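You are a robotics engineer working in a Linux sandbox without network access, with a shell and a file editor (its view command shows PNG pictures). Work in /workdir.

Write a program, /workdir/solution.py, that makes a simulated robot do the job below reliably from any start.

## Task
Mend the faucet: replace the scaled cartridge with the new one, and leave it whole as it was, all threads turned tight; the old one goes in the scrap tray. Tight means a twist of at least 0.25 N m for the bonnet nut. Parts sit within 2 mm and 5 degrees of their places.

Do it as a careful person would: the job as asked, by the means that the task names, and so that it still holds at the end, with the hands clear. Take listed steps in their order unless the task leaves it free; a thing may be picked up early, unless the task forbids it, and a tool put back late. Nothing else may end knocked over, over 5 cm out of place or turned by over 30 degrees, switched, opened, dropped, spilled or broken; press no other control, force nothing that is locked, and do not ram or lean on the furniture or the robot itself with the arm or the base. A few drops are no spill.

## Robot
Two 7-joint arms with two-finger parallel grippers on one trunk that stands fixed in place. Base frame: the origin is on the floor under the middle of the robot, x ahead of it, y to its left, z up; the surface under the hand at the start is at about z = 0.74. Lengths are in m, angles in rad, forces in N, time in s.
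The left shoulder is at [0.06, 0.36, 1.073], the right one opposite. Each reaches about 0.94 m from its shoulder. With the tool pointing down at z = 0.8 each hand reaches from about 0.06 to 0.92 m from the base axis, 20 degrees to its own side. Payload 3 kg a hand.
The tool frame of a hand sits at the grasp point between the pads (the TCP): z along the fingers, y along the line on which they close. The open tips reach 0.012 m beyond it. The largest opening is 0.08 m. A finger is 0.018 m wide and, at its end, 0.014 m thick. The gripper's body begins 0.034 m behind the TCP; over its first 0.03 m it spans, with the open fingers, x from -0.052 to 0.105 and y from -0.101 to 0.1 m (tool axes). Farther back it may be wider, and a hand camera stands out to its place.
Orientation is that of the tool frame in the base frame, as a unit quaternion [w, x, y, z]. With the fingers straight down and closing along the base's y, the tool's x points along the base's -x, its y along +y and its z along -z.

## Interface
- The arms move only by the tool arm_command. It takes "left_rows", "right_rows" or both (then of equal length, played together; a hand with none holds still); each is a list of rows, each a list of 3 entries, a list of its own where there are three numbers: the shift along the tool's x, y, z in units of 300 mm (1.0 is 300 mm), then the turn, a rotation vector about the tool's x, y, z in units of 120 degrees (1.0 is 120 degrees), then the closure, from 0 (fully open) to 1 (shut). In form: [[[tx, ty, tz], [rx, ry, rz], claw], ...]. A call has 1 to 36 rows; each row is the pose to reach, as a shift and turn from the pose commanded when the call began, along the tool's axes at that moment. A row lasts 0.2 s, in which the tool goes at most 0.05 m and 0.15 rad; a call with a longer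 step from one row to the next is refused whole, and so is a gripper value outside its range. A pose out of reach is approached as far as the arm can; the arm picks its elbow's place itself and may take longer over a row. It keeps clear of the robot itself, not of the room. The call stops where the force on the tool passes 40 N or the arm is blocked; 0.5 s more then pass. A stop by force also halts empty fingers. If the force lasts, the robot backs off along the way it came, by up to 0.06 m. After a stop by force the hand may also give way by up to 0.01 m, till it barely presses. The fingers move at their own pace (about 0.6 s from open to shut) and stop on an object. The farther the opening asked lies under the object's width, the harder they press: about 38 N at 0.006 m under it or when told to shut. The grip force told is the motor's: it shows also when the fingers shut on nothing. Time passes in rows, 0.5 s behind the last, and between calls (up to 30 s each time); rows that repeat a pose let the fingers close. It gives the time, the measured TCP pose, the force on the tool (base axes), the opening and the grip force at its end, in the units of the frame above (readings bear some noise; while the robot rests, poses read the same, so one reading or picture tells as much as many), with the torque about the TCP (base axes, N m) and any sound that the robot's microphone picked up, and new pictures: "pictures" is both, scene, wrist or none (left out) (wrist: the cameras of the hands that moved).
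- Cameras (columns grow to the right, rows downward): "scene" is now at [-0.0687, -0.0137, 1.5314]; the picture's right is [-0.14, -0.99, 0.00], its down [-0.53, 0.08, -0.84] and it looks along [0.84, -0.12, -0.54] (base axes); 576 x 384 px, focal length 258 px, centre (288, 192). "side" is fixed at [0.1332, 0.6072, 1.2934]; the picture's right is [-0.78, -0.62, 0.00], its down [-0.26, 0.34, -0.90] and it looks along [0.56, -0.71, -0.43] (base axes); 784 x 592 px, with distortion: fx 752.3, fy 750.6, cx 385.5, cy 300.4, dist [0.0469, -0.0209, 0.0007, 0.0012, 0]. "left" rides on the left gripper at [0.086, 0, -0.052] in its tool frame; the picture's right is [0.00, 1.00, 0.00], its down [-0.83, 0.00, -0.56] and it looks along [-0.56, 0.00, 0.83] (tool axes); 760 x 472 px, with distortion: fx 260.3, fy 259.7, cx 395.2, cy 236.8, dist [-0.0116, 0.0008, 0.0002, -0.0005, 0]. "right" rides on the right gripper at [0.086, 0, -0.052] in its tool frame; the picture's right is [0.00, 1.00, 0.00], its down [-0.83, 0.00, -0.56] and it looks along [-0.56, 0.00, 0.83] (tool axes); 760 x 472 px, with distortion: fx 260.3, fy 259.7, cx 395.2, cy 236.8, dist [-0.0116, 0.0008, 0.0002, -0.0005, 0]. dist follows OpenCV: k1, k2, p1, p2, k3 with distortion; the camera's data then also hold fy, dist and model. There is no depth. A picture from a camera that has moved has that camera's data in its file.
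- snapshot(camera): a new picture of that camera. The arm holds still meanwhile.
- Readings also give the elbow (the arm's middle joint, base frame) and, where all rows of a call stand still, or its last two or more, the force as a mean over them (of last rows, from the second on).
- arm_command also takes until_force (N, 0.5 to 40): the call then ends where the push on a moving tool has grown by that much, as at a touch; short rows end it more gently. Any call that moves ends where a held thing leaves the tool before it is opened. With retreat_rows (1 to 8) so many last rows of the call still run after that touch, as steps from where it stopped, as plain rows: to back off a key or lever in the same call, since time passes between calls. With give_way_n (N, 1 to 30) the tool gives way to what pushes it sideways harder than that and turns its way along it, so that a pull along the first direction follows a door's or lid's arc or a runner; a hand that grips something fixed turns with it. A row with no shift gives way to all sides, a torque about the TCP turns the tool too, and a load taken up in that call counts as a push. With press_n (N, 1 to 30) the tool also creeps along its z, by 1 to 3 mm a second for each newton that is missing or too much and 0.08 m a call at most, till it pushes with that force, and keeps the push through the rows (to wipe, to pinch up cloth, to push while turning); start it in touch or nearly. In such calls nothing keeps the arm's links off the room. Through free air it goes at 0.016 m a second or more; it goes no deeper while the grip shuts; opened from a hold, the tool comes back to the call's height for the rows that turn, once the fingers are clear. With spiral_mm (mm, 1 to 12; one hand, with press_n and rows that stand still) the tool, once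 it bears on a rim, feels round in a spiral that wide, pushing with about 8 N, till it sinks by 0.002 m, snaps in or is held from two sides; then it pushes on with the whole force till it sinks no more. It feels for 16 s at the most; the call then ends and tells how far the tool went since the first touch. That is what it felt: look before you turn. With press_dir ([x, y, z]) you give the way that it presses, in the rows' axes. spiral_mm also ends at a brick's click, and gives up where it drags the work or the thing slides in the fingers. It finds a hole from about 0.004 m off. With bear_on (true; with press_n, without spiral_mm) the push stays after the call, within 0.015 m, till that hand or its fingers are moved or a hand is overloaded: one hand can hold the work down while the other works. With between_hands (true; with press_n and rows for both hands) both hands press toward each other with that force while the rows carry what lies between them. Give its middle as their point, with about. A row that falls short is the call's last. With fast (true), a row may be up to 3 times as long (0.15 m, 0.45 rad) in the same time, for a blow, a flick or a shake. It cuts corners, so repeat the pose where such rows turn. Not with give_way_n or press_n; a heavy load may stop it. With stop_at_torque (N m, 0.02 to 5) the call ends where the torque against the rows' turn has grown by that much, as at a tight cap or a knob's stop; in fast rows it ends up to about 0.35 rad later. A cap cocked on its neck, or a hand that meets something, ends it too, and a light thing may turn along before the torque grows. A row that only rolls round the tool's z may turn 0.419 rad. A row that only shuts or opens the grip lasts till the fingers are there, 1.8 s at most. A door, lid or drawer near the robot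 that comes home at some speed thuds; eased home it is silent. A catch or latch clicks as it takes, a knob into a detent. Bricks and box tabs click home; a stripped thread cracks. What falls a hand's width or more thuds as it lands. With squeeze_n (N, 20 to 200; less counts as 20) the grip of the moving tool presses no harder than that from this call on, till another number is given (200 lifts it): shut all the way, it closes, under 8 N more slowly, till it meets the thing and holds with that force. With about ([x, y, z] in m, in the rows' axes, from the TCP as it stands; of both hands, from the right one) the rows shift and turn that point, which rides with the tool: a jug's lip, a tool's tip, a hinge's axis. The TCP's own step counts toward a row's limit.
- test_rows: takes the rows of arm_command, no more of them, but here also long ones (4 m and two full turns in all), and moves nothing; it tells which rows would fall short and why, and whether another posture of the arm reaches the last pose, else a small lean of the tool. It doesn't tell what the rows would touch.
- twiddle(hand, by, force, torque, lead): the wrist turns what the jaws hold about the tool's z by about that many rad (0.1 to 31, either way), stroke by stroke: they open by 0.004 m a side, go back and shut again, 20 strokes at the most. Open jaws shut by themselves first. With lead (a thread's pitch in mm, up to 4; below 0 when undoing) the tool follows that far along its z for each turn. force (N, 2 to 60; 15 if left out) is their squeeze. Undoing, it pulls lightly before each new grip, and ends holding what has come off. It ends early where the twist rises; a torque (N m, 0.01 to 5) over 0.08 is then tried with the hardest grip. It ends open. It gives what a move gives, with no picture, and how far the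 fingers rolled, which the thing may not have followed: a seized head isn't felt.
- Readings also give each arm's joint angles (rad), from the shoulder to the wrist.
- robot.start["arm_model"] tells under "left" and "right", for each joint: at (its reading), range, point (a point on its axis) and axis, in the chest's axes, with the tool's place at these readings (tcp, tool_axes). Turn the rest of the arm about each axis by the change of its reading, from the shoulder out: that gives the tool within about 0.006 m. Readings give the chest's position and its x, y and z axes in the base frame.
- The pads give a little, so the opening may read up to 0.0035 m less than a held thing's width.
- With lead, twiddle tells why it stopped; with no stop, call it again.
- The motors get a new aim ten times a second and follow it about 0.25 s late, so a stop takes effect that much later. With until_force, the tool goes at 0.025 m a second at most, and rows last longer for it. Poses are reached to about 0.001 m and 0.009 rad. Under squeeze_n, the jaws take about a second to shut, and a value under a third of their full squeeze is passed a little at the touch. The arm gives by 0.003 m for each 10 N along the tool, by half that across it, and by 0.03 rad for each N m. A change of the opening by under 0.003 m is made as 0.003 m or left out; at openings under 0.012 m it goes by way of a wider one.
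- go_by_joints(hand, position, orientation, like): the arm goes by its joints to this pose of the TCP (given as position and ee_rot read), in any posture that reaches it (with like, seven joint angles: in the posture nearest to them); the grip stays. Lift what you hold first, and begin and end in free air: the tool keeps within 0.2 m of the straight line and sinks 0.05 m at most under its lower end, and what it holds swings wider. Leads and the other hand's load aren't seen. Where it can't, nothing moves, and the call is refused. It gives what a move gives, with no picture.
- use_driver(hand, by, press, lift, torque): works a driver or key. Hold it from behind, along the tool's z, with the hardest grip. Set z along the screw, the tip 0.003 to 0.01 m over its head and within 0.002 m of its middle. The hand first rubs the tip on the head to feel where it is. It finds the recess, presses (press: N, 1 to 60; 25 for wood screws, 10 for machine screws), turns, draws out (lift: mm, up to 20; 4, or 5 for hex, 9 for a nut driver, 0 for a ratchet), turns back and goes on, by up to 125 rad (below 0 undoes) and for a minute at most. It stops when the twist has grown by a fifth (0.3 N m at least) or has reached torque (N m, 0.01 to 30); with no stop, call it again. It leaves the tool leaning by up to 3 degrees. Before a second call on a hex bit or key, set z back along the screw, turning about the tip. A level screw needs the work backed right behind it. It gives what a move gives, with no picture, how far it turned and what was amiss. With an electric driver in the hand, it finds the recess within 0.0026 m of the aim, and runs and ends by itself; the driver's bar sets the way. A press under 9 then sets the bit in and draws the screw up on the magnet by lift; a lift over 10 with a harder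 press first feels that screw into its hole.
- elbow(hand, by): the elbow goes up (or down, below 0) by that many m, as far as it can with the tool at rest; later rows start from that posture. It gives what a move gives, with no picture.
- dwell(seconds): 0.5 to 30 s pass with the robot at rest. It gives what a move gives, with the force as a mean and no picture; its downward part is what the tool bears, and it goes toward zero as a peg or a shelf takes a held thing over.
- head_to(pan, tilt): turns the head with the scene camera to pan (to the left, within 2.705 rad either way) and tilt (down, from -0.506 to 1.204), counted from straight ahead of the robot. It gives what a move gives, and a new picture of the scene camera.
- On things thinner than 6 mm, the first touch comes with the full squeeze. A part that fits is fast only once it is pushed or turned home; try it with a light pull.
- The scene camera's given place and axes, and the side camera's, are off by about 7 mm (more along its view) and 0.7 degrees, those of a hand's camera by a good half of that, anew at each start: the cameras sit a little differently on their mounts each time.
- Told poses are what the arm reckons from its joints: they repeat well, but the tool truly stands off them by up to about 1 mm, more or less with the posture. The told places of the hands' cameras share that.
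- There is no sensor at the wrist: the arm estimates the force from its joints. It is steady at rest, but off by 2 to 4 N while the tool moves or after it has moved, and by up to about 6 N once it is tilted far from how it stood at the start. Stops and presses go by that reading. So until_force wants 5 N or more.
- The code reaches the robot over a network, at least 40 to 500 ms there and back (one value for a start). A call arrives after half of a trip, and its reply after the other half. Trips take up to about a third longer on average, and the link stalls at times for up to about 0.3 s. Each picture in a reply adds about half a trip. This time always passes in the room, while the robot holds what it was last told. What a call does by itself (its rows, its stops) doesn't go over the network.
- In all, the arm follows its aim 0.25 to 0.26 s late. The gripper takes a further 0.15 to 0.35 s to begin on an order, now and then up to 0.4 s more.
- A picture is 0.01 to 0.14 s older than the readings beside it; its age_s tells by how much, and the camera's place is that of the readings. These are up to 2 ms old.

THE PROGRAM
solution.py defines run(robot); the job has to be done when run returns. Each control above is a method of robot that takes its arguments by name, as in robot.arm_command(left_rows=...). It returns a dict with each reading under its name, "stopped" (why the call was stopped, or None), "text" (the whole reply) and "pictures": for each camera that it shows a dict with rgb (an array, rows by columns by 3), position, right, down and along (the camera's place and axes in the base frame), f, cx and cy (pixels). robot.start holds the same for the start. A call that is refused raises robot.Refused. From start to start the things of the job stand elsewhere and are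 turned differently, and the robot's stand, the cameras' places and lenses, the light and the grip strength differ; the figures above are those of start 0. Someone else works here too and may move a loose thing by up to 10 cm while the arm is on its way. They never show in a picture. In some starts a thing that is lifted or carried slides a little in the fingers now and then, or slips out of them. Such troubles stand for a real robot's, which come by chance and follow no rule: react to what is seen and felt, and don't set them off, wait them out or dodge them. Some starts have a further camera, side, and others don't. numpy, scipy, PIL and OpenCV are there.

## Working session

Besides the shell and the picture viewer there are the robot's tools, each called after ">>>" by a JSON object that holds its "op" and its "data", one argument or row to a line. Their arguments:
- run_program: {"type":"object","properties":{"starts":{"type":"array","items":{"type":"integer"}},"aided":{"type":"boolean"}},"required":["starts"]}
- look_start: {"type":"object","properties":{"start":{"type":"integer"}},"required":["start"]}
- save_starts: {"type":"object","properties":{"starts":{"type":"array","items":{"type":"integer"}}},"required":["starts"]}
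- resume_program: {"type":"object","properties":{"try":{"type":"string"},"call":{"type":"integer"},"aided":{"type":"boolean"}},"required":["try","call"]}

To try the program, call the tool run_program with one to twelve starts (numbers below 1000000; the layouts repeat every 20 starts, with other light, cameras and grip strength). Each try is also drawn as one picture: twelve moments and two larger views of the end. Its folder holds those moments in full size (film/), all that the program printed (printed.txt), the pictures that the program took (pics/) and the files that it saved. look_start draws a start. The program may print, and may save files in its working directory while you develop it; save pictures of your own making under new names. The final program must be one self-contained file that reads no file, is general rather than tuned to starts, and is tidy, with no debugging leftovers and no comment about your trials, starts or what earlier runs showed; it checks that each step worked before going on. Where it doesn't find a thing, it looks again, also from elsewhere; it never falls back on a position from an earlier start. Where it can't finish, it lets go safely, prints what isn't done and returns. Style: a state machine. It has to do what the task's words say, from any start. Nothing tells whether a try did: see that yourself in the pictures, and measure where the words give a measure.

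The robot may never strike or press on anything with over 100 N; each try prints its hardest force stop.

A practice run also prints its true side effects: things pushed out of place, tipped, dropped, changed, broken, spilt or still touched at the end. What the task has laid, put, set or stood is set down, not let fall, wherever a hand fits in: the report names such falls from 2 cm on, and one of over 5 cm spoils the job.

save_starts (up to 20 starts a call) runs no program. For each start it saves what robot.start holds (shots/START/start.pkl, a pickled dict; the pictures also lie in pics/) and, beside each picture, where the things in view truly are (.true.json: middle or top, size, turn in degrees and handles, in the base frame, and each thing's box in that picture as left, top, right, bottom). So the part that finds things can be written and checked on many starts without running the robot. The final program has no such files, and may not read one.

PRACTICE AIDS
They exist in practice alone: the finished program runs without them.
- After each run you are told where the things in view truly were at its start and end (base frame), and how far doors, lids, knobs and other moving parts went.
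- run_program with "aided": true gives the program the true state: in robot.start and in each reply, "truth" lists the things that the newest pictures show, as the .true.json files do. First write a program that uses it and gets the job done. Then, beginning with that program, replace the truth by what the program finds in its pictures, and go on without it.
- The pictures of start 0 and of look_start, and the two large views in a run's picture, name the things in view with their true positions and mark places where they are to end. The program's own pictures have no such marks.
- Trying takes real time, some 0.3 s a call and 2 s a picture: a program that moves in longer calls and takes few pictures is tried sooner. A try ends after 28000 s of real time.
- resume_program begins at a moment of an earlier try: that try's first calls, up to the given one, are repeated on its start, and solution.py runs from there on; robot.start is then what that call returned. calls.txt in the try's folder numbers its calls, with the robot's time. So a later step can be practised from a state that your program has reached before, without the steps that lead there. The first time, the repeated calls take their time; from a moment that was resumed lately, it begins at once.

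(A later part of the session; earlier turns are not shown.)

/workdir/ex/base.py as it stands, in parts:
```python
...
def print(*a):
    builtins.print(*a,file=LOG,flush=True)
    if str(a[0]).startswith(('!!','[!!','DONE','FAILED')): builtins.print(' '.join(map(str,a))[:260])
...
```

```bash
cd /workdir && ls && cat devlib.py && cat ex/e15.py
```

```text
devlib.py
ex
mk.sh
mont.py
pics
runs
shots
solution.py
start0
v
import numpy as np, cv2, pickle, math
from scipy.spatial.transform import Rotation as Rot
np.set_printoptions(precision=4, suppress=True, linewidth=160)
DOWN = np.diag([-1.0, 1.0, -1.0])
def Rz(a): return Rot.from_rotvec([0,0,a]).as_matrix()
def Ry(a): return Rot.from_rotvec([0,a,0]).as_matrix()
def Rx(a): return Rot.from_rotvec([a,0,0]).as_matrix()
def down(yaw=0.0, pitch=0.0):
    "yaw about base z; pitch>0 tips the fingers forward (away from the camera side)"
    return Rz(yaw) @ Ry(-pitch) @ DOWN
def quat2R(q): return Rot.from_quat([q[1],q[2],q[3],q[0]]).as_matrix()
def R2quat(R):
    q=Rot.from_matrix(R).as_quat(); return [float(q[3]),float(q[0]),float(q[1]),float(q[2])]
class Dev:
    def __init__(s, robot):
        s.r=robot; s.last=robot.start; s.claw={h:1-robot.start[h+'_width']/0.08 for h in('left','right')}
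        for h in s.claw:
            s.claw[h]=float(np.clip(s.claw[h],0,1))
            if robot.start[h+'_finger_force']>5: s.claw[h]=1.0
        s.shots={}
    def pose(s,h='right'):
        return np.array(s.last[h+'_position']), quat2R(s.last[h+'_ee_rot'])
    def yaw(s,h='right'):
        R=s.pose(h)[1]; return math.atan2(-R[1,0],-R[0,0])
    def rep(s,tag,h='right'):
        L=s.last; p,R=s.pose(h)
        print(f"[{tag}] t={L['t']:.1f} p={p} yaw={math.degrees(s.yaw(h)):.1f} z={R[:,2]} F={L[h+'_wrist_force']} T={L[h+'_wrist_torque']} w={L[h+'_width']} g={L[h+'_finger_force']} j7={L[h+'_joint angles'][6]} stop={L['stopped']}")
        extra=[l for l in L['text'].split('\n') if not l.startswith(('t:','left_','right_','chest','head','right joints','left joints'))]
        if extra: print('     ',' | '.join(extra)[:600])
    def call(s,name,tag=None,h='right',**k):
        r=getattr(s.r,name)(**k)
        if 'right_position' in r: s.last=r
        if tag: s.rep(tag,h)
        return r
    def rows(s,h,rows,tag=None,**k):
        r=None
        out=[[[float(x)/0.3 for x in t],[float(x)/math.radians(120) for x in w],float(c)] for t,w,c in rows]
        s.claw[h]=out[-1][2]
        return s.call('arm_command',tag,h,**{h+'_rows':out},**k)
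    def move(s,p=None,R=None,h='right',claw=None,step=0.04,astep=0.14,tag='move',hold=0,**k):
        for it in range(5):
            p0,R0=s.pose(h)
            if p is None: p=p0
            if R is None: R=R0
            d=R0.T@(np.array(p)-p0); w=Rot.from_matrix(R0.T@R).as_rotvec()
            n=max(1,math.ceil(np.linalg.norm(d)/step),math.ceil(np.linalg.norm(w)/astep))
            c=s.claw[h] if claw is None else claw
            rows=[(d*i/n,w*i/n,c) for i in range(1,n+1)]
            rows+= [rows[-1]]*hold
            r=s.rows(h,rows[:36],tag,**k)
            if len(rows)<=36 or r['stopped']: return r
    def rel(s,d,h='right',dyaw=0,**k):
        p0,R0=s.pose(h)
        return s.move(p0+np.array(d),Rz(dyaw)@R0,h,**k)
    def grip(s,width,h='right',tag='grip',**k):
        c=float(np.clip(1-width/0.08,0,1))
        return s.rows(h,[(np.zeros(3),np.zeros(3),c)]*2,tag,**k)
    def snap(s,name,cam='right'):
        r=s.r.snapshot(camera=cam)
        pic=r['pictures'][cam]
        d=dict(pic=pic,state={k:v for k,v in s.last.items() if k not in('pictures','text')},truth=r.get('truth'))
        s.shots[name]=d
        pickle.dump(d,open(f'{name}.pkl','wb'))
        cv2.imwrite(f'{name}.png',pic['rgb'][::-1,::-1,::-1] if cam in('left','right') else pic['rgb'][:,:,::-1])
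        return d
    def truth(s,name,r=None):
        T=(r or s.r.start)['truth']
        T=T['things'] if isinstance(T,dict) else T
        return [t for t in T if t['name']==name and 'centre' in t][0]
def tr(D,name,names=None):
    d=D.snap(name)
    for t in d['truth'] or []:
        if t['name'] not in('scrap tray','faucet leaflet','old faucet','faucet parts board') and (names is None or any(n in t['name'] for n in names)): print('   T',name,t['name'],t['centre'],'yaw',t['yaw'],'tilt',t['tilt'],t['foot_top_z'])
def run(robot):
    D=Dev(robot); z=np.zeros(3)
    def nut(tag): 
        t=[t for t in robot.snapshot(camera='right')['truth'] if t['name']=='bonnet nut'][0]; print(tag,'nut',t['yaw'],'hand',round(math.degrees(D.yaw()),1),'Tz',D.last['right_wrist_torque'][2],'w',D.last['right_width'],D.last.get('heard',''),(D.last['stopped'] or '')[:60])
    nut('start')
    p0=D.pose()[0]
    for k,back in enumerate((0.6,0.7,0.8,0.9)):
        D.grip(0.064,tag=None); nut(' open')
        D.call('dwell',seconds=3)
        D.rows('right',[(z,np.array([0,0,-back*i/4]),0.2) for i in range(1,5)]); D.move([0.632,-0.099,0.861],down(D.yaw()),tag=None); nut(' back')
        D.grip(0,tag=None); nut(' grip')
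        for j in range(3):
            r=D.rows('right',[(z,np.array([0,0,0.02*i]),1) for i in range(1,11)],stop_at_torque=0.45); nut('  turn')
            if r['stopped']: break
    D.grip(0.064,tag=None); nut(' open')
```

```bash
cd /workdir && cat ex/base.py && cat ex/e13.py && cat ex/e14.py && cat mont.py && ls runs && cat shots/0/pics/*.true.json | head -150
```

```text
LOG=open('log.txt','w')
import builtins
def print(*a):
    builtins.print(*a,file=LOG,flush=True)
    if str(a[0]).startswith(('!!','[!!','DONE','FAILED')): builtins.print(' '.join(map(str,a))[:260])
class Fail(Exception): pass
class B(Dev):
    n=0
    def call(s,name,tag=None,h='right',**k):
        r=Dev.call(s,name,tag,h,**k)
        if 'heard' in r['text'] and not tag: print('   sound',r.get('heard'),r['t'])
        return r
    def see(s,tag,name=None,h='right'):
        r=s.r.snapshot(camera=h); pic=r['pictures'][h]; s.n+=1
        T={t['name']:t for t in r['truth'] if 'centre' in t}
        pickle.dump(dict(pic={k:v for k,v in pic.items() if k!='rgb'},jpg=cv2.imencode('.png',pic['rgb'][:,:,::-1])[1],state={k:v for k,v in s.last.items() if k not in('pictures','text','truth')},truth=T,hand=h),open(f'{s.n:03d}_{tag}.pkl','wb'))
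        for k,t in T.items():
            o=s.known.get(k)
            if o is not None and k!=s.held and np.linalg.norm(np.subtract(o['centre'],t['centre']))>0.004: print('!! MOVED',k,o['centre'],o['yaw'],'->',t['centre'],t['yaw'],t['tilt'],'t',s.last['t'],tag)
            s.known[k]=t
        if s.held and s.held in T:
            p,R=s.pose(h); t=T[s.held]
            o=1000*R.T@(np.array(t['centre'])-p)
            if tag=='grip': s.o=o
            elif tag in('lift','carry','low') and (np.linalg.norm(o-s.o)>2.5 or t['tilt']>2): print('!! SLID',tag,s.held,np.round(o-s.o,1),t['tilt']); s.o=o
            print('   held',tag,s.held,np.round(1000*R.T@(np.array(t['centre'])-p),1),'relyaw',round((t['yaw']-math.degrees(s.yaw(h))+180)%360-180),'tilt',t['tilt'],'w',s.last[h+'_width'],'g',s.last[h+'_finger_force'],'t',s.last['t'])
        return T.get(name)
    def go(s,p,yaw,h='right',**k):
        y0=s.yaw(h); g=0.4-s.last[h+'_joint angles'][6]*(1 if h=='right' else -1)
        y0+=2*math.pi*round((g-y0)/(2*math.pi))
        if abs(yaw-y0)>2.8: s.move(None,down((yaw+y0)/2),h,tag=None)
        r=s.move(p,down(yaw),h,tag=None,**k)
        if r['stopped'] and 'until_force' not in k:
            s.rep('!! STOP',h); s.see('stop',h=h); s.call('dwell',seconds=2); s.see('stop2',h=h); s.r.snapshot(camera='side'); raise Fail()
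        return r
def axis(t):
    c=np.array(t['centre']); a=math.radians(t['yaw'])
    if 'handle' in t['name']: c[:2]-=0.0265*np.array([math.cos(a+math.pi),math.sin(a+math.pi)])
    if 'cartridge' in t['name']: c[:2]-=0.0013*np.array([math.cos(a-math.pi/2),math.sin(a-math.pi/2)])
    return c[:2],t['foot_top_z'][0]
def run(robot):
    D=B(robot); D.known={t['name']:t for t in robot.start['truth'] if 'centre' in t}; D.held=None
    try: job(D)
    except Fail: print('FAILED')
def job(D):
    z=np.zeros(3); Y=math.pi/2
    D.go([0.45,0.42,1.1],0,'left')
    D.go([0.62,-0.1,1.05],0); D.see('over')
    F,_=axis(D.known['trim dome']); F=list(F)
    def pick(name,yaw,dz,h='right',op=0.08):
        for k in range(3):
            c,z0=axis(D.known[name])
            if name=='new cartridge':
                yaw=math.radians((D.known[name]['yaw']+90+45)%90-45)
            D.go(list(c)+[0.95],yaw,h,claw=1-op/0.08); 
            D.go(list(c)+[max(z0+dz+0.05,0.83)],yaw,h); t=D.see('hover',name,h)
            if t and np.linalg.norm(axis(t)[0]-c)<0.003: break
        D.go(list(c)+[z0+dz],yaw,h,step=0.02); D.see('pre',name,h)
        D.grip(0,h,tag=None); D.held=name; D.see('grip',name,h)
        if D.last[h+'_width']<0.004: print('!! EMPTY'); raise Fail()
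        if z0>0.8:
            p=D.pose(h)[0]; D.go(p+[0,0,0.016],yaw,h,step=0.001); print('   pull',name,'heard' in D.last['text'],D.last[h+'_wrist_force'])
        D.go(list(c)+[0.91+dz],yaw,h,step=0.02); D.see('lift',name,h)
        return yaw
    def put(P,yaw,dz,h='right',zt=0.74):
        D.go(list(P)+[0.91+dz],yaw,h); D.see('carry',h=h)
        D.go(list(P)+[zt+dz+0.012],yaw,h); D.see('low',h=h)
        D.go(list(P)+[zt+dz-0.01],yaw,h,until_force=6,step=0.005)
        D.grip(0.08,h,tag=None); D.go(list(P)+[zt+dz+0.06],yaw,h); D.see('put',h=h); D.held=None
        D.go(list(P)+[0.95],yaw,h)
    def fit(name,yaw,dz,zs,press):
        D.go(F+[0.91+dz],yaw); D.see('carry')
        D.go(F+[zs+dz+0.025],yaw); D.see('low')
        D.go(F+[zs+dz-0.005],yaw,until_force=6,step=0.005); t=D.see('touch',name)
        if D.pose()[0][2]>zs+dz+0.004: D.rows('right',[(z,z,1)]*10,'spiral',press_n=10,spiral_mm=3)
        if press: D.rows('right',[(z,z,1)]*10,'press',press_n=press)
    for k,(dx,dy,dz,yw,pt) in enumerate([(0,0,1.0,0,0),(0,0,0.95,0,0),(0.04,0,0.96,-0.8,0),(-0.03,0,0.97,0.8,0.3),(0,0,0.97,2.4,0)]):
        D.move([F[0]+dx,F[1]+dy,dz],down(yw,pt),tag=None); D.see('cal')
    P=[[F[0]-0.19,F[1]-0.02],[F[0]-0.19,F[1]-0.14],[F[0]-0.19,F[1]-0.26]]
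    pick('faucet handle',Y,0.013); put(P[0],Y,0.013)
    pick('trim dome',0,0.029); put(P[1],0,0.029)
    D.go(F+[0.92],0); D.see('nut'); D.go(F+[0.861],0,step=0.02)
    for k in range(4):
        r=D.call('twiddle','tw',hand='right',by=-31,force=40,lead=-1.5)
        if r['stopped']: break
    if not r['stopped']: D.see('nut'); raise Fail()
    D.grip(0,tag=None); D.held='bonnet nut'; D.see('grip')
    D.rel([0,0,0.065],step=0.02,tag=None); D.go(F+[0.935],0); D.see('lift'); put(P[2],0,0.025)
    D.go([0.5,-0.42,1.05],0); D.see('rest')
    D.go(F+[1.0],0,'left'); D.see('over',h='left')
    pick('scaled cartridge',0,0.061,'left',0.04)
    D.go([0.65,0.25,1.0],0,'left'); D.see('tray',h='left')
    put(D.known['scrap tray']['centre'][:2],0,0.061,'left',0.744)
    D.go([0.45,0.42,1.1],0,'left')
    if D.known['new cartridge']['tilt']>5:
        c=D.known['new cartridge']['centre']
        D.go([c[0],c[1],0.95],0); D.see('lying'); D.go([c[0]-0.02,c[1]-0.03,0.92],0.5); D.see('lying');raise Fail()
    yw=pick('new cartridge',0,0.061,op=0.04)
    yw=(yw-math.radians(D.known['new cartridge']['yaw']+90)+1.0)%(2*math.pi)-1.0
    if yw>4: yw-=2*math.pi
    fit('new cartridge',yw,0.061,0.825,0); D.grip(0.05,tag=None); D.go(F+[0.95],yw); D.see('put'); D.held=None
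    pick('bonnet nut',0,0.025); fit('bonnet nut',0,0.025,0.842,0)
    for k in range(3):
        r=D.call('twiddle','tw',hand='right',by=28,force=25,lead=1.5,torque=0.45)
        if r['stopped']: break
    D.see('tight'); D.held=None; D.move(F+[0.95],tag=None,claw=0)
    pick('trim dome',0,0.029); fit('trim dome',0,0.029,0.832,28); D.grip(0.08,tag=None); D.go(F+[0.95],0); D.see('put'); D.held=None
    pick('faucet handle',math.radians(D.known['faucet handle']['yaw']+180),0.013); fit('faucet handle',Y,0.013,0.875,28); D.grip(0.08,tag=None); D.go(F+[0.98],Y); D.see('put')
    print('DONE')
def run(robot):
    D=Dev(robot); z=np.zeros(3)
    p0=D.pose()[0]
    tot=0
    for k in range(9):
        for j in range(3 if k else 1):
            a=1.6 if k else 1.3
            D.rows('right',[(z,np.array([0,0,a*i/4]),0.2) for i in range(1,5)])
        D.move(p0+[0,0,min(0.006,tot*0.0015/6.283)],down(D.yaw()),tag=None)
        D.grip(0,tag=None); pg=D.pose()[0]
        n=3 if k<4 else 8
        for j in range(n):
            m=int(33/n)
            r=D.rows('right',[(z,np.array([0,0,-4.8/n*i/m]),1) for i in range(1,m+1)],press_n=5,press_dir=[0,0,-1])
            tot+=4.8/n
            if k>=4:
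                t=[t for t in robot.snapshot(camera='right')['truth'] if t['name']=='bonnet nut'][0]
                print(k,f'{tot/6.283:.2f}',np.round(1000*(D.pose()[0]-p0),1),r['right_wrist_force'],r['right_wrist_torque'][2],t['centre'],t['yaw'],t['tilt'],r.get('heard',''),r['stopped'] or '')
            if D.pose()[0][2]-pg[2]>0.008: return
        D.grip(0.064,tag=None)
def run(robot):
    D=Dev(robot); z=np.zeros(3)
    def nut(): 
        t=[t for t in robot.snapshot(camera='right')['truth'] if t['name']=='bonnet nut'][0]; return t['centre'],t['yaw'],t['tilt']
    p0=D.pose()[0]; tot=0
    for k in range(9):
        if k:
            D.grip(0.064,tag=None)
            a=(D.last['right_joint angles'][6]+3.1)
            for j in range(3): D.rows('right',[(z,np.array([0,0,-a/3*i/4]),0.2) for i in range(1,5)])
            D.move([p0[0],p0[1],0.8665-min(0.005,tot*0.0015/6.283)],down(D.yaw()),tag=None)
            D.grip(0,tag=None)
        for j in range(3 if k else 1):
            y0=D.yaw()
            r=D.rows('right',[(z,np.array([0,0,(1.6 if k else 1.2)*i/11]),1) for i in range(1,12)],press_n=4,stop_at_torque=0.4)
            tot+=(y0-D.yaw()+1)%6.283-1
            if tot>22 or k==0 or r['stopped']: print(k,f'{tot/6.283:.2f}',np.round(1000*(D.pose()[0]-p0),1),r['right_wrist_force'],r['right_wrist_torque'][2],nut(),r.get('heard',''),(r['stopped'] or '')[:120])
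            if r['stopped']: break
        if tot>25.5 and not r['stopped']: break
import sys,cv2,numpy as np
# mont.py out cols scale crop(x0,y0,x1,y1|-) files...
out,cols,sc,crop=sys.argv[1],int(sys.argv[2]),float(sys.argv[3]),sys.argv[4]
L=[]
for f in sys.argv[5:]:
    im=cv2.imread(f)
    if im is None: print('missing',f); continue
    if crop!='-':
        x0,y0,x1,y1=map(int,crop.split(',')); im=im[y0:y1,x0:x1]
    im=cv2.resize(im,None,fx=sc,fy=sc,interpolation=cv2.INTER_CUBIC if sc>1 else cv2.INTER_AREA)
    cv2.putText(im,'/'.join(f.split('/')[-2:])[-34:],(3,14),0,0.45,(0,255,255),1)
    L.append(im)
h=max(i.shape[0] for i in L); w=max(i.shape[1] for i in L)
L=[cv2.copyMakeBorder(i,0,h-i.shape[0],0,w-i.shape[1],0) for i in L]
while len(L)%cols: L.append(np.zeros_like(L[0]))
cv2.imwrite(out,np.vstack([np.hstack(L[i:i+cols]) for i in range(0,len(L),cols)]))
002_start0
003_start0
004_start0
005_start0
006_start0
007_start0
008_start0
009_start0
010_start0
011_start0
012_start0
013_start1
013_start2
013_start3
013_start4
014_start18
015_start1
015_start10
015_start11
015_start12
015_start13
015_start14
015_start4
015_start5
015_start6
015_start7
015_start8
015_start9
016_start10
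017_start10
018_start0
{"time_s": 0.0, "things": [{"name": "new cartridge", "centre": [0.633, -0.238, 0.785], "size": [0.035, 0.038, 0.066], "yaw": -165.0, "tilt": 0, "foot_top_z": [0.752, 0.818], "box": [90, 167, 145, 199]}, {"name": "trim dome", "centre": [0.632, -0.099, 0.852], "size": [0.056, 0.056, 0.039], "yaw": -90.0, "tilt": 0, "foot_top_z": [0.832, 0.871], "box": [142, 179, 207, 218]}, {"name": "faucet handle", "centre": [0.632, -0.073, 0.891], "size": [0.095, 0.042, 0.032], "yaw": -90.0, "tilt": 0, "foot_top_z": [0.875, 0.907], "box": [127, 199, 211, 239]}, {"name": "scrap tray", "top": [0.707, 0.223, 0.744], "size": [0.104, 0.144], "yaw": -83.0}, {"name": "scrap tray", "centre": [0.707, 0.223, 0.755], "size": [0.12, 0.16, 0.03], "yaw": -83.0, "tilt": 0, "foot_top_z": [0.74, 0.77], "box": [376, 169, 453, 261]}, {"name": "faucet parts board", "centre": [0.64, -0.328, 0.746], "size": [0.21, 0.26, 0.012], "yaw": -97.0, "tilt": 0, "foot_top_z": [0.74, 0.752], "box": [-4, 85, 181, 250]}, {"name": "old faucet", "centre": [0.632, -0.05, 0.797], "size": [0.269, 0.12, 0.114], "yaw": -90.0, "tilt": 0, "foot_top_z": [0.74, 0.854], "box": [142, 136, 322, 212]}]}{"time_s": 0.0, "things": [{"name": "new cartridge", "centre": [0.633, -0.238, 0.785], "size": [0.035, 0.038, 0.066], "yaw": -165.0, "tilt": 0, "foot_top_z": [0.752, 0.818], "box": [426, 189, 449, 217]}, {"name": "trim dome", "centre": [0.632, -0.099, 0.852], "size": [0.056, 0.056, 0.039], "yaw": -90.0, "tilt": 0, "foot_top_z": [0.832, 0.871], "box": [510, 202, 555, 242]}, {"name": "faucet handle", "centre": [0.632, -0.073, 0.891], "size": [0.095, 0.042, 0.032], "yaw": -90.0, "tilt": 0, "foot_top_z": [0.875, 0.907], "box": [525, 221, 601, 251]}, {"name": "scrap tray", "top": [0.707, 0.223, 0.744], "size": [0.104, 0.144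], "yaw": -83.0}, {"name": "scrap tray", "centre": [0.707, 0.223, 0.755], "size": [0.12, 0.16, 0.03], "yaw": -83.0, "tilt": 0, "foot_top_z": [0.74, 0.77], "box": [611, 189, 712, 266]}, {"name": "faucet parts board", "centre": [0.64, -0.328, 0.746], "size": [0.21, 0.26, 0.012], "yaw": -97.0, "tilt": 0, "foot_top_z": [0.74, 0.752], "box": [332, 120, 459, 258]}, {"name": "old faucet", "centre": [0.632, -0.05, 0.797], "size": [0.269, 0.12, 0.114], "yaw": -90.0, "tilt": 0, "foot_top_z": [0.74, 0.854], "box": [459, 163, 636, 226]}]}{"time_s": 0.0, "things": [{"name": "new cartridge", "centre": [0.633, -0.238, 0.785], "size": [0.035, 0.038, 0.066], "yaw": -165.0, "tilt": 0, "foot_top_z": [0.752, 0.818], "box": [314, 245, 324, 261]}, {"name": "trim dome", "centre": [0.632, -0.099, 0.852], "size": [0.056, 0.056, 0.039], "yaw": -90.0, "tilt": 0, "foot_top_z": [0.832, 0.871], "box": [276, 238, 291, 253]}, {"name": "faucet handle", "centre": [0.632, -0.073, 0.891], "size": [0.095, 0.042, 0.032], "yaw": -90.0, "tilt": 0, "foot_top_z": [0.875, 0.907], "box": [263, 231, 289, 243]}, {"name": "scrap tray", "top": [0.707, 0.223, 0.744], "size": [0.104, 0.144], "yaw": -83.0}, {"name": "scrap tray", "centre": [0.707, 0.223, 0.755], "size": [0.12, 0.16, 0.03], "yaw": -83.0, "tilt": 0, "foot_top_z": [0.74, 0.77], "box": [185, 239, 219, 277]}, {"name": "faucet parts board", "centre": [0.64, -0.328, 0.746], "size": [0.21, 0.26, 0.012], "yaw": -97.0, "tilt": 0, "foot_top_z": [0.74, 0.752], "box": [311, 233, 375, 284]}, {"name": "old faucet", "centre": [0.632, -0.05, 0.797], "size": [0.269, 0.12, 0.114], "yaw": -90.0, "tilt": 0, "foot_top_z": [0.74, 0.854], "box": [235, 247, 308, 279]}]}{"time_s": 0.0, "things": [{"name": "new cartridge", "centre": [0.633, -0.238, 0.785], "size": [0.035, 0.038, 0.066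], "yaw": -165.0, "tilt": 0, "foot_top_z": [0.752, 0.818], "box": [464, 318, 489, 365]}, {"name": "trim dome", "centre": [0.632, -0.099, 0.852], "size": [0.056, 0.056, 0.039], "yaw": -90.0, "tilt": 0, "foot_top_z": [0.832, 0.871], "box": [402, 318, 445, 357]}, {"name": "faucet handle", "centre": [0.632, -0.073, 0.891], "size": [0.095, 0.042, 0.032], "yaw": -90.0, "tilt": 0, "foot_top_z": [0.875, 0.907], "box": [384, 295, 440, 325]}, {"name": "scrap tray", "top": [0.707, 0.223, 0.744], "size": [0.104, 0.144], "yaw": -83.0}, {"name": "scrap tray", "centre": [0.707, 0.223, 0.755], "size": [0.12, 0.16, 0.03], "yaw": -83.0, "tilt": 0, "foot_top_z": [0.74, 0.77], "box": [102, 442, 283, 568]}, {"name": "faucet parts board", "centre": [0.64, -0.328, 0.746], "size": [0.21, 0.26, 0.012], "yaw": -97.0, "tilt": 0, "foot_top_z": [0.74, 0.752], "box": [396, 293, 611, 400]}, {"name": "old faucet", "centre": [0.632, -0.05, 0.797], "size": [0.269, 0.12, 0.114], "yaw": -90.0, "tilt": 0, "foot_top_z": [0.74, 0.854], "box": [326, 349, 492, 450]}]}
```

>>> {"op": "resume_program", "data": {
  "try": "018_start0",
  "call": 194,
  "aided": true
}}

```text
start 0: the program ran to its end; ended at 460 s after 45 calls; force stops 0; side effects: none; picture: runs/019_start0/film.png
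truly, at the start (base frame, m): new cartridge middle [0.633, -0.238, 0.785], turned -165.0 degrees; trim dome middle [0.632, -0.099, 0.852], turned -90.0 degrees; faucet handle middle [0.632, -0.073, 0.891], turned -90.0 degrees; scrap tray top [0.707, 0.223, 0.744], turned -83.0 degrees; scrap tray middle [0.707, 0.223, 0.755], turned -83.0 degrees; faucet parts board middle [0.64, -0.328, 0.746], turned -97.0 degrees; old faucet middle [0.632, -0.05, 0.797], turned -90.0 degrees
truly, at the end (base frame, m): new cartridge middle [0.631, -0.099, 0.858], turned -90.0 degrees; bonnet nut middle [0.632, -0.099, 0.849], turned -116.0 degrees; trim dome middle [0.561, -0.328, 0.771], turned -90.0 degrees; faucet handle middle [0.661, -0.352, 0.768], turned -90.0 degrees; scaled cartridge middle [0.499, -0.099, 0.773], turned -91.0 degrees; scrap tray top [0.707, 0.223, 0.744], turned -83.0 degrees; old faucet middle [0.632, -0.05, 0.797], turned -90.0 degrees; faucet parts board middle [0.641, -0.328, 0.746], turned -97.0 degrees; faucet leaflet middle [0.924, -0.276, 0.873], turned -92.0 degrees; scrap tray middle [0.707, 0.223, 0.755], turned -83.0 degrees
start nut -113.0 hand 172.2 Tz -0.46 w 0.047  
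 open nut -113.0 hand 173.3 Tz -0.06 w 0.064  
 back nut -113.0 hand -152.6 Tz -0.01 w 0.064  
 grip nut -112.0 hand -152.7 Tz -0.02 w 0.0477  
  turn nut -113.0 hand -157.4 Tz -0.5 w 0.047  stopped in row 6 (right hand): the torque grew by the amount
 open nut -113.0 hand -156.8 Tz 0.03 w 0.064  
 back nut -113.0 hand -116.8 Tz -0.02 w 0.064  
 grip nut -112.0 hand -116.9 Tz -0.38 w 0.0483  
  turn nut -113.0 hand -127.2 Tz 0.38 w 0.047  
  turn nut -116.0 hand -131.3 Tz -0.08 w 0.047  stopped in row 5 (right hand): the torque grew by the amount
 open nut -116.0 hand -131.3 Tz 0.07 w 0.064  
 back nut -116.0 hand -86.7 Tz 0.03 w 0.064  
 grip nut -116.0 hand -86.7 Tz 0.02 w 0.0485  
  turn nut -116.0 hand -88.5 Tz 0.01 w 0.0483  stopped in row 3 (right hand): the torque grew by the amount
 open nut -116.0 hand -87.9 Tz 0.08 w 0.0645  
 back nut -116.0 hand -86.0 Tz 0.09 w 0.0645  
 grip nut -116.0 hand -86.0 Tz 0.09 w 0.0483  
  turn nut -116.0 hand -87.6 Tz -0.07 w 0.0483  stopped in row 3 (right hand): the torque grew by the amount
 open nut -116.0 hand -87.0 Tz 0.1 w 0.0645
```

View /workdir/start0/pics/000_side.png

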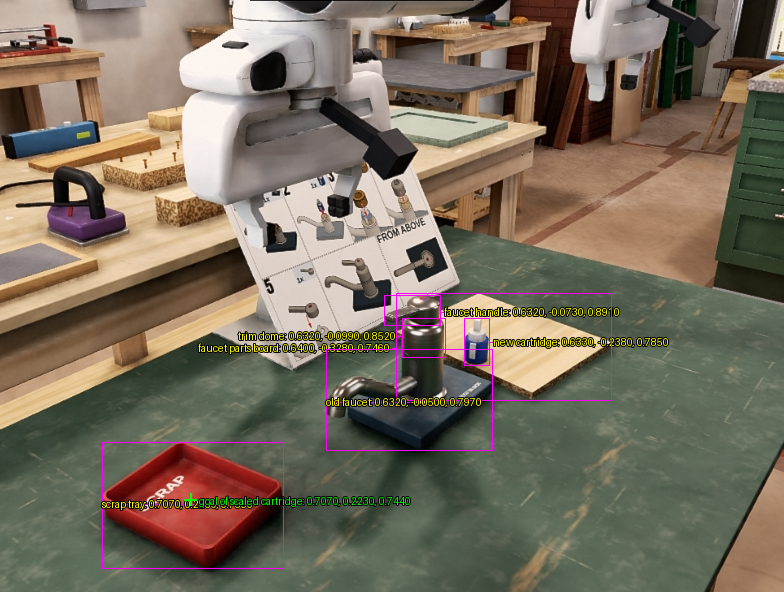

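```bash
cd /workdir && ls runs/015_start5 | tr '\n' ' ' && cat > dl.py <<'E'
import pickle,cv2,numpy as np,glob
def load(f):
    d=pickle.load(open(f,'rb'))
    if 'jpg' in d: d['pic']['rgb']=cv2.imdecode(d['jpg'],1)[:,:,::-1].copy()
    if isinstance(d.get('truth'),list): d['truth']={t['name']:t for t in d['truth'] if 'centre' in t}
    d['file']=f
    return d
def sheet(ims,out,cols=2,sc=1.0,names=None):
    L=[]
    for i,im in enumerate(ims):
        im=np.ascontiguousarray(im[:,:,::-1])
        if sc!=1: im=cv2.resize(im,None,fx=sc,fy=sc,interpolation=cv2.INTER_CUBIC if sc>1 else cv2.INTER_AREA)
        if names: cv2.putText(im,names[i],(3,14),0,0.45,(0,255,255),1)
        L.append(im)
    h=max(i.shape[0] for i in L); w=max(i.shape[1] for i in L)
    L=[cv2.copyMakeBorder(i,0,h-i.shape[0],0,w-i.shape[1],0) for i in L]
    while len(L)%cols: L.append(np.zeros_like(L[0]))
    cv2.imwrite(out,np.vstack([np.hstack(L[i:i+cols]) for i in range(0,len(L),cols)]))
E
python3 -c "
from dl import *
F=sorted(glob.glob('runs/015_start5/*.pkl'))[:9]
D=[load(f) for f in F]
print({k:v for k,v in D[0]['pic'].items() if k!='rgb'})
sheet([d['pic']['rgb'][::-1,::-1] for d in D],'v/a.png',3,0.8,[f[-12:] for f in F])
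"
```

```text
001_over.pkl 002_cal.pkl 003_cal.pkl 004_cal.pkl 005_cal.pkl 006_cal.pkl 007_hover.pkl 008_pre.pkl 009_grip.pkl 010_lift.pkl 011_carry.pkl 012_low.pkl 013_put.pkl 014_hover.pkl 015_pre.pkl 016_grip.pkl 017_lift.pkl 018_carry.pkl 019_low.pkl 020_put.pkl 021_nut.pkl 022_grip.pkl 023_lift.pkl 024_carry.pkl 025_low.pkl 026_put.pkl 027_rest.pkl 028_over.pkl 029_hover.pkl 030_pre.pkl 031_grip.pkl 032_lift.pkl 033_tray.pkl 034_carry.pkl 035_low.pkl 036_put.pkl 037_hover.pkl 038_pre.pkl 039_grip.pkl 040_lift.pkl 041_carry.pkl 042_low.pkl 043_touch.pkl 044_put.pkl 045_hover.pkl 046_pre.pkl 047_grip.pkl 048_lift.pkl 049_carry.pkl 050_low.pkl 051_touch.pkl 052_tight.pkl 053_hover.pkl 054_pre.pkl 055_grip.pkl 056_lift.pkl 057_carry.pkl 058_low.pkl 059_touch.pkl 060_put.pkl 061_hover.pkl 062_pre.pkl 063_grip.pkl 064_lift.pkl 065_carry.pkl 066_low.pkl 067_touch.pkl 068_put.pkl calls.txt film film.png log.txt pics printed.txt solution.py {'position': array([ 0.5332, -0.0994,  1.1025]), 'right': array([ 0.003 ,  1.    , -0.0031]), 'down': array([ 8.276e-01, -8.000e-04,  5.613e-01]), 'along': array([ 0.5613, -0.0042, -0.8276]), 'f': 260.3, 'cx': 395.2, 'cy': 236.8, 'fy': 259.7, 'dist': array([-0.0116,  0.0008,  0.0002, -0.0005,  0.    ]), 'model': 'radial', 'age_s': 0.025}
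```

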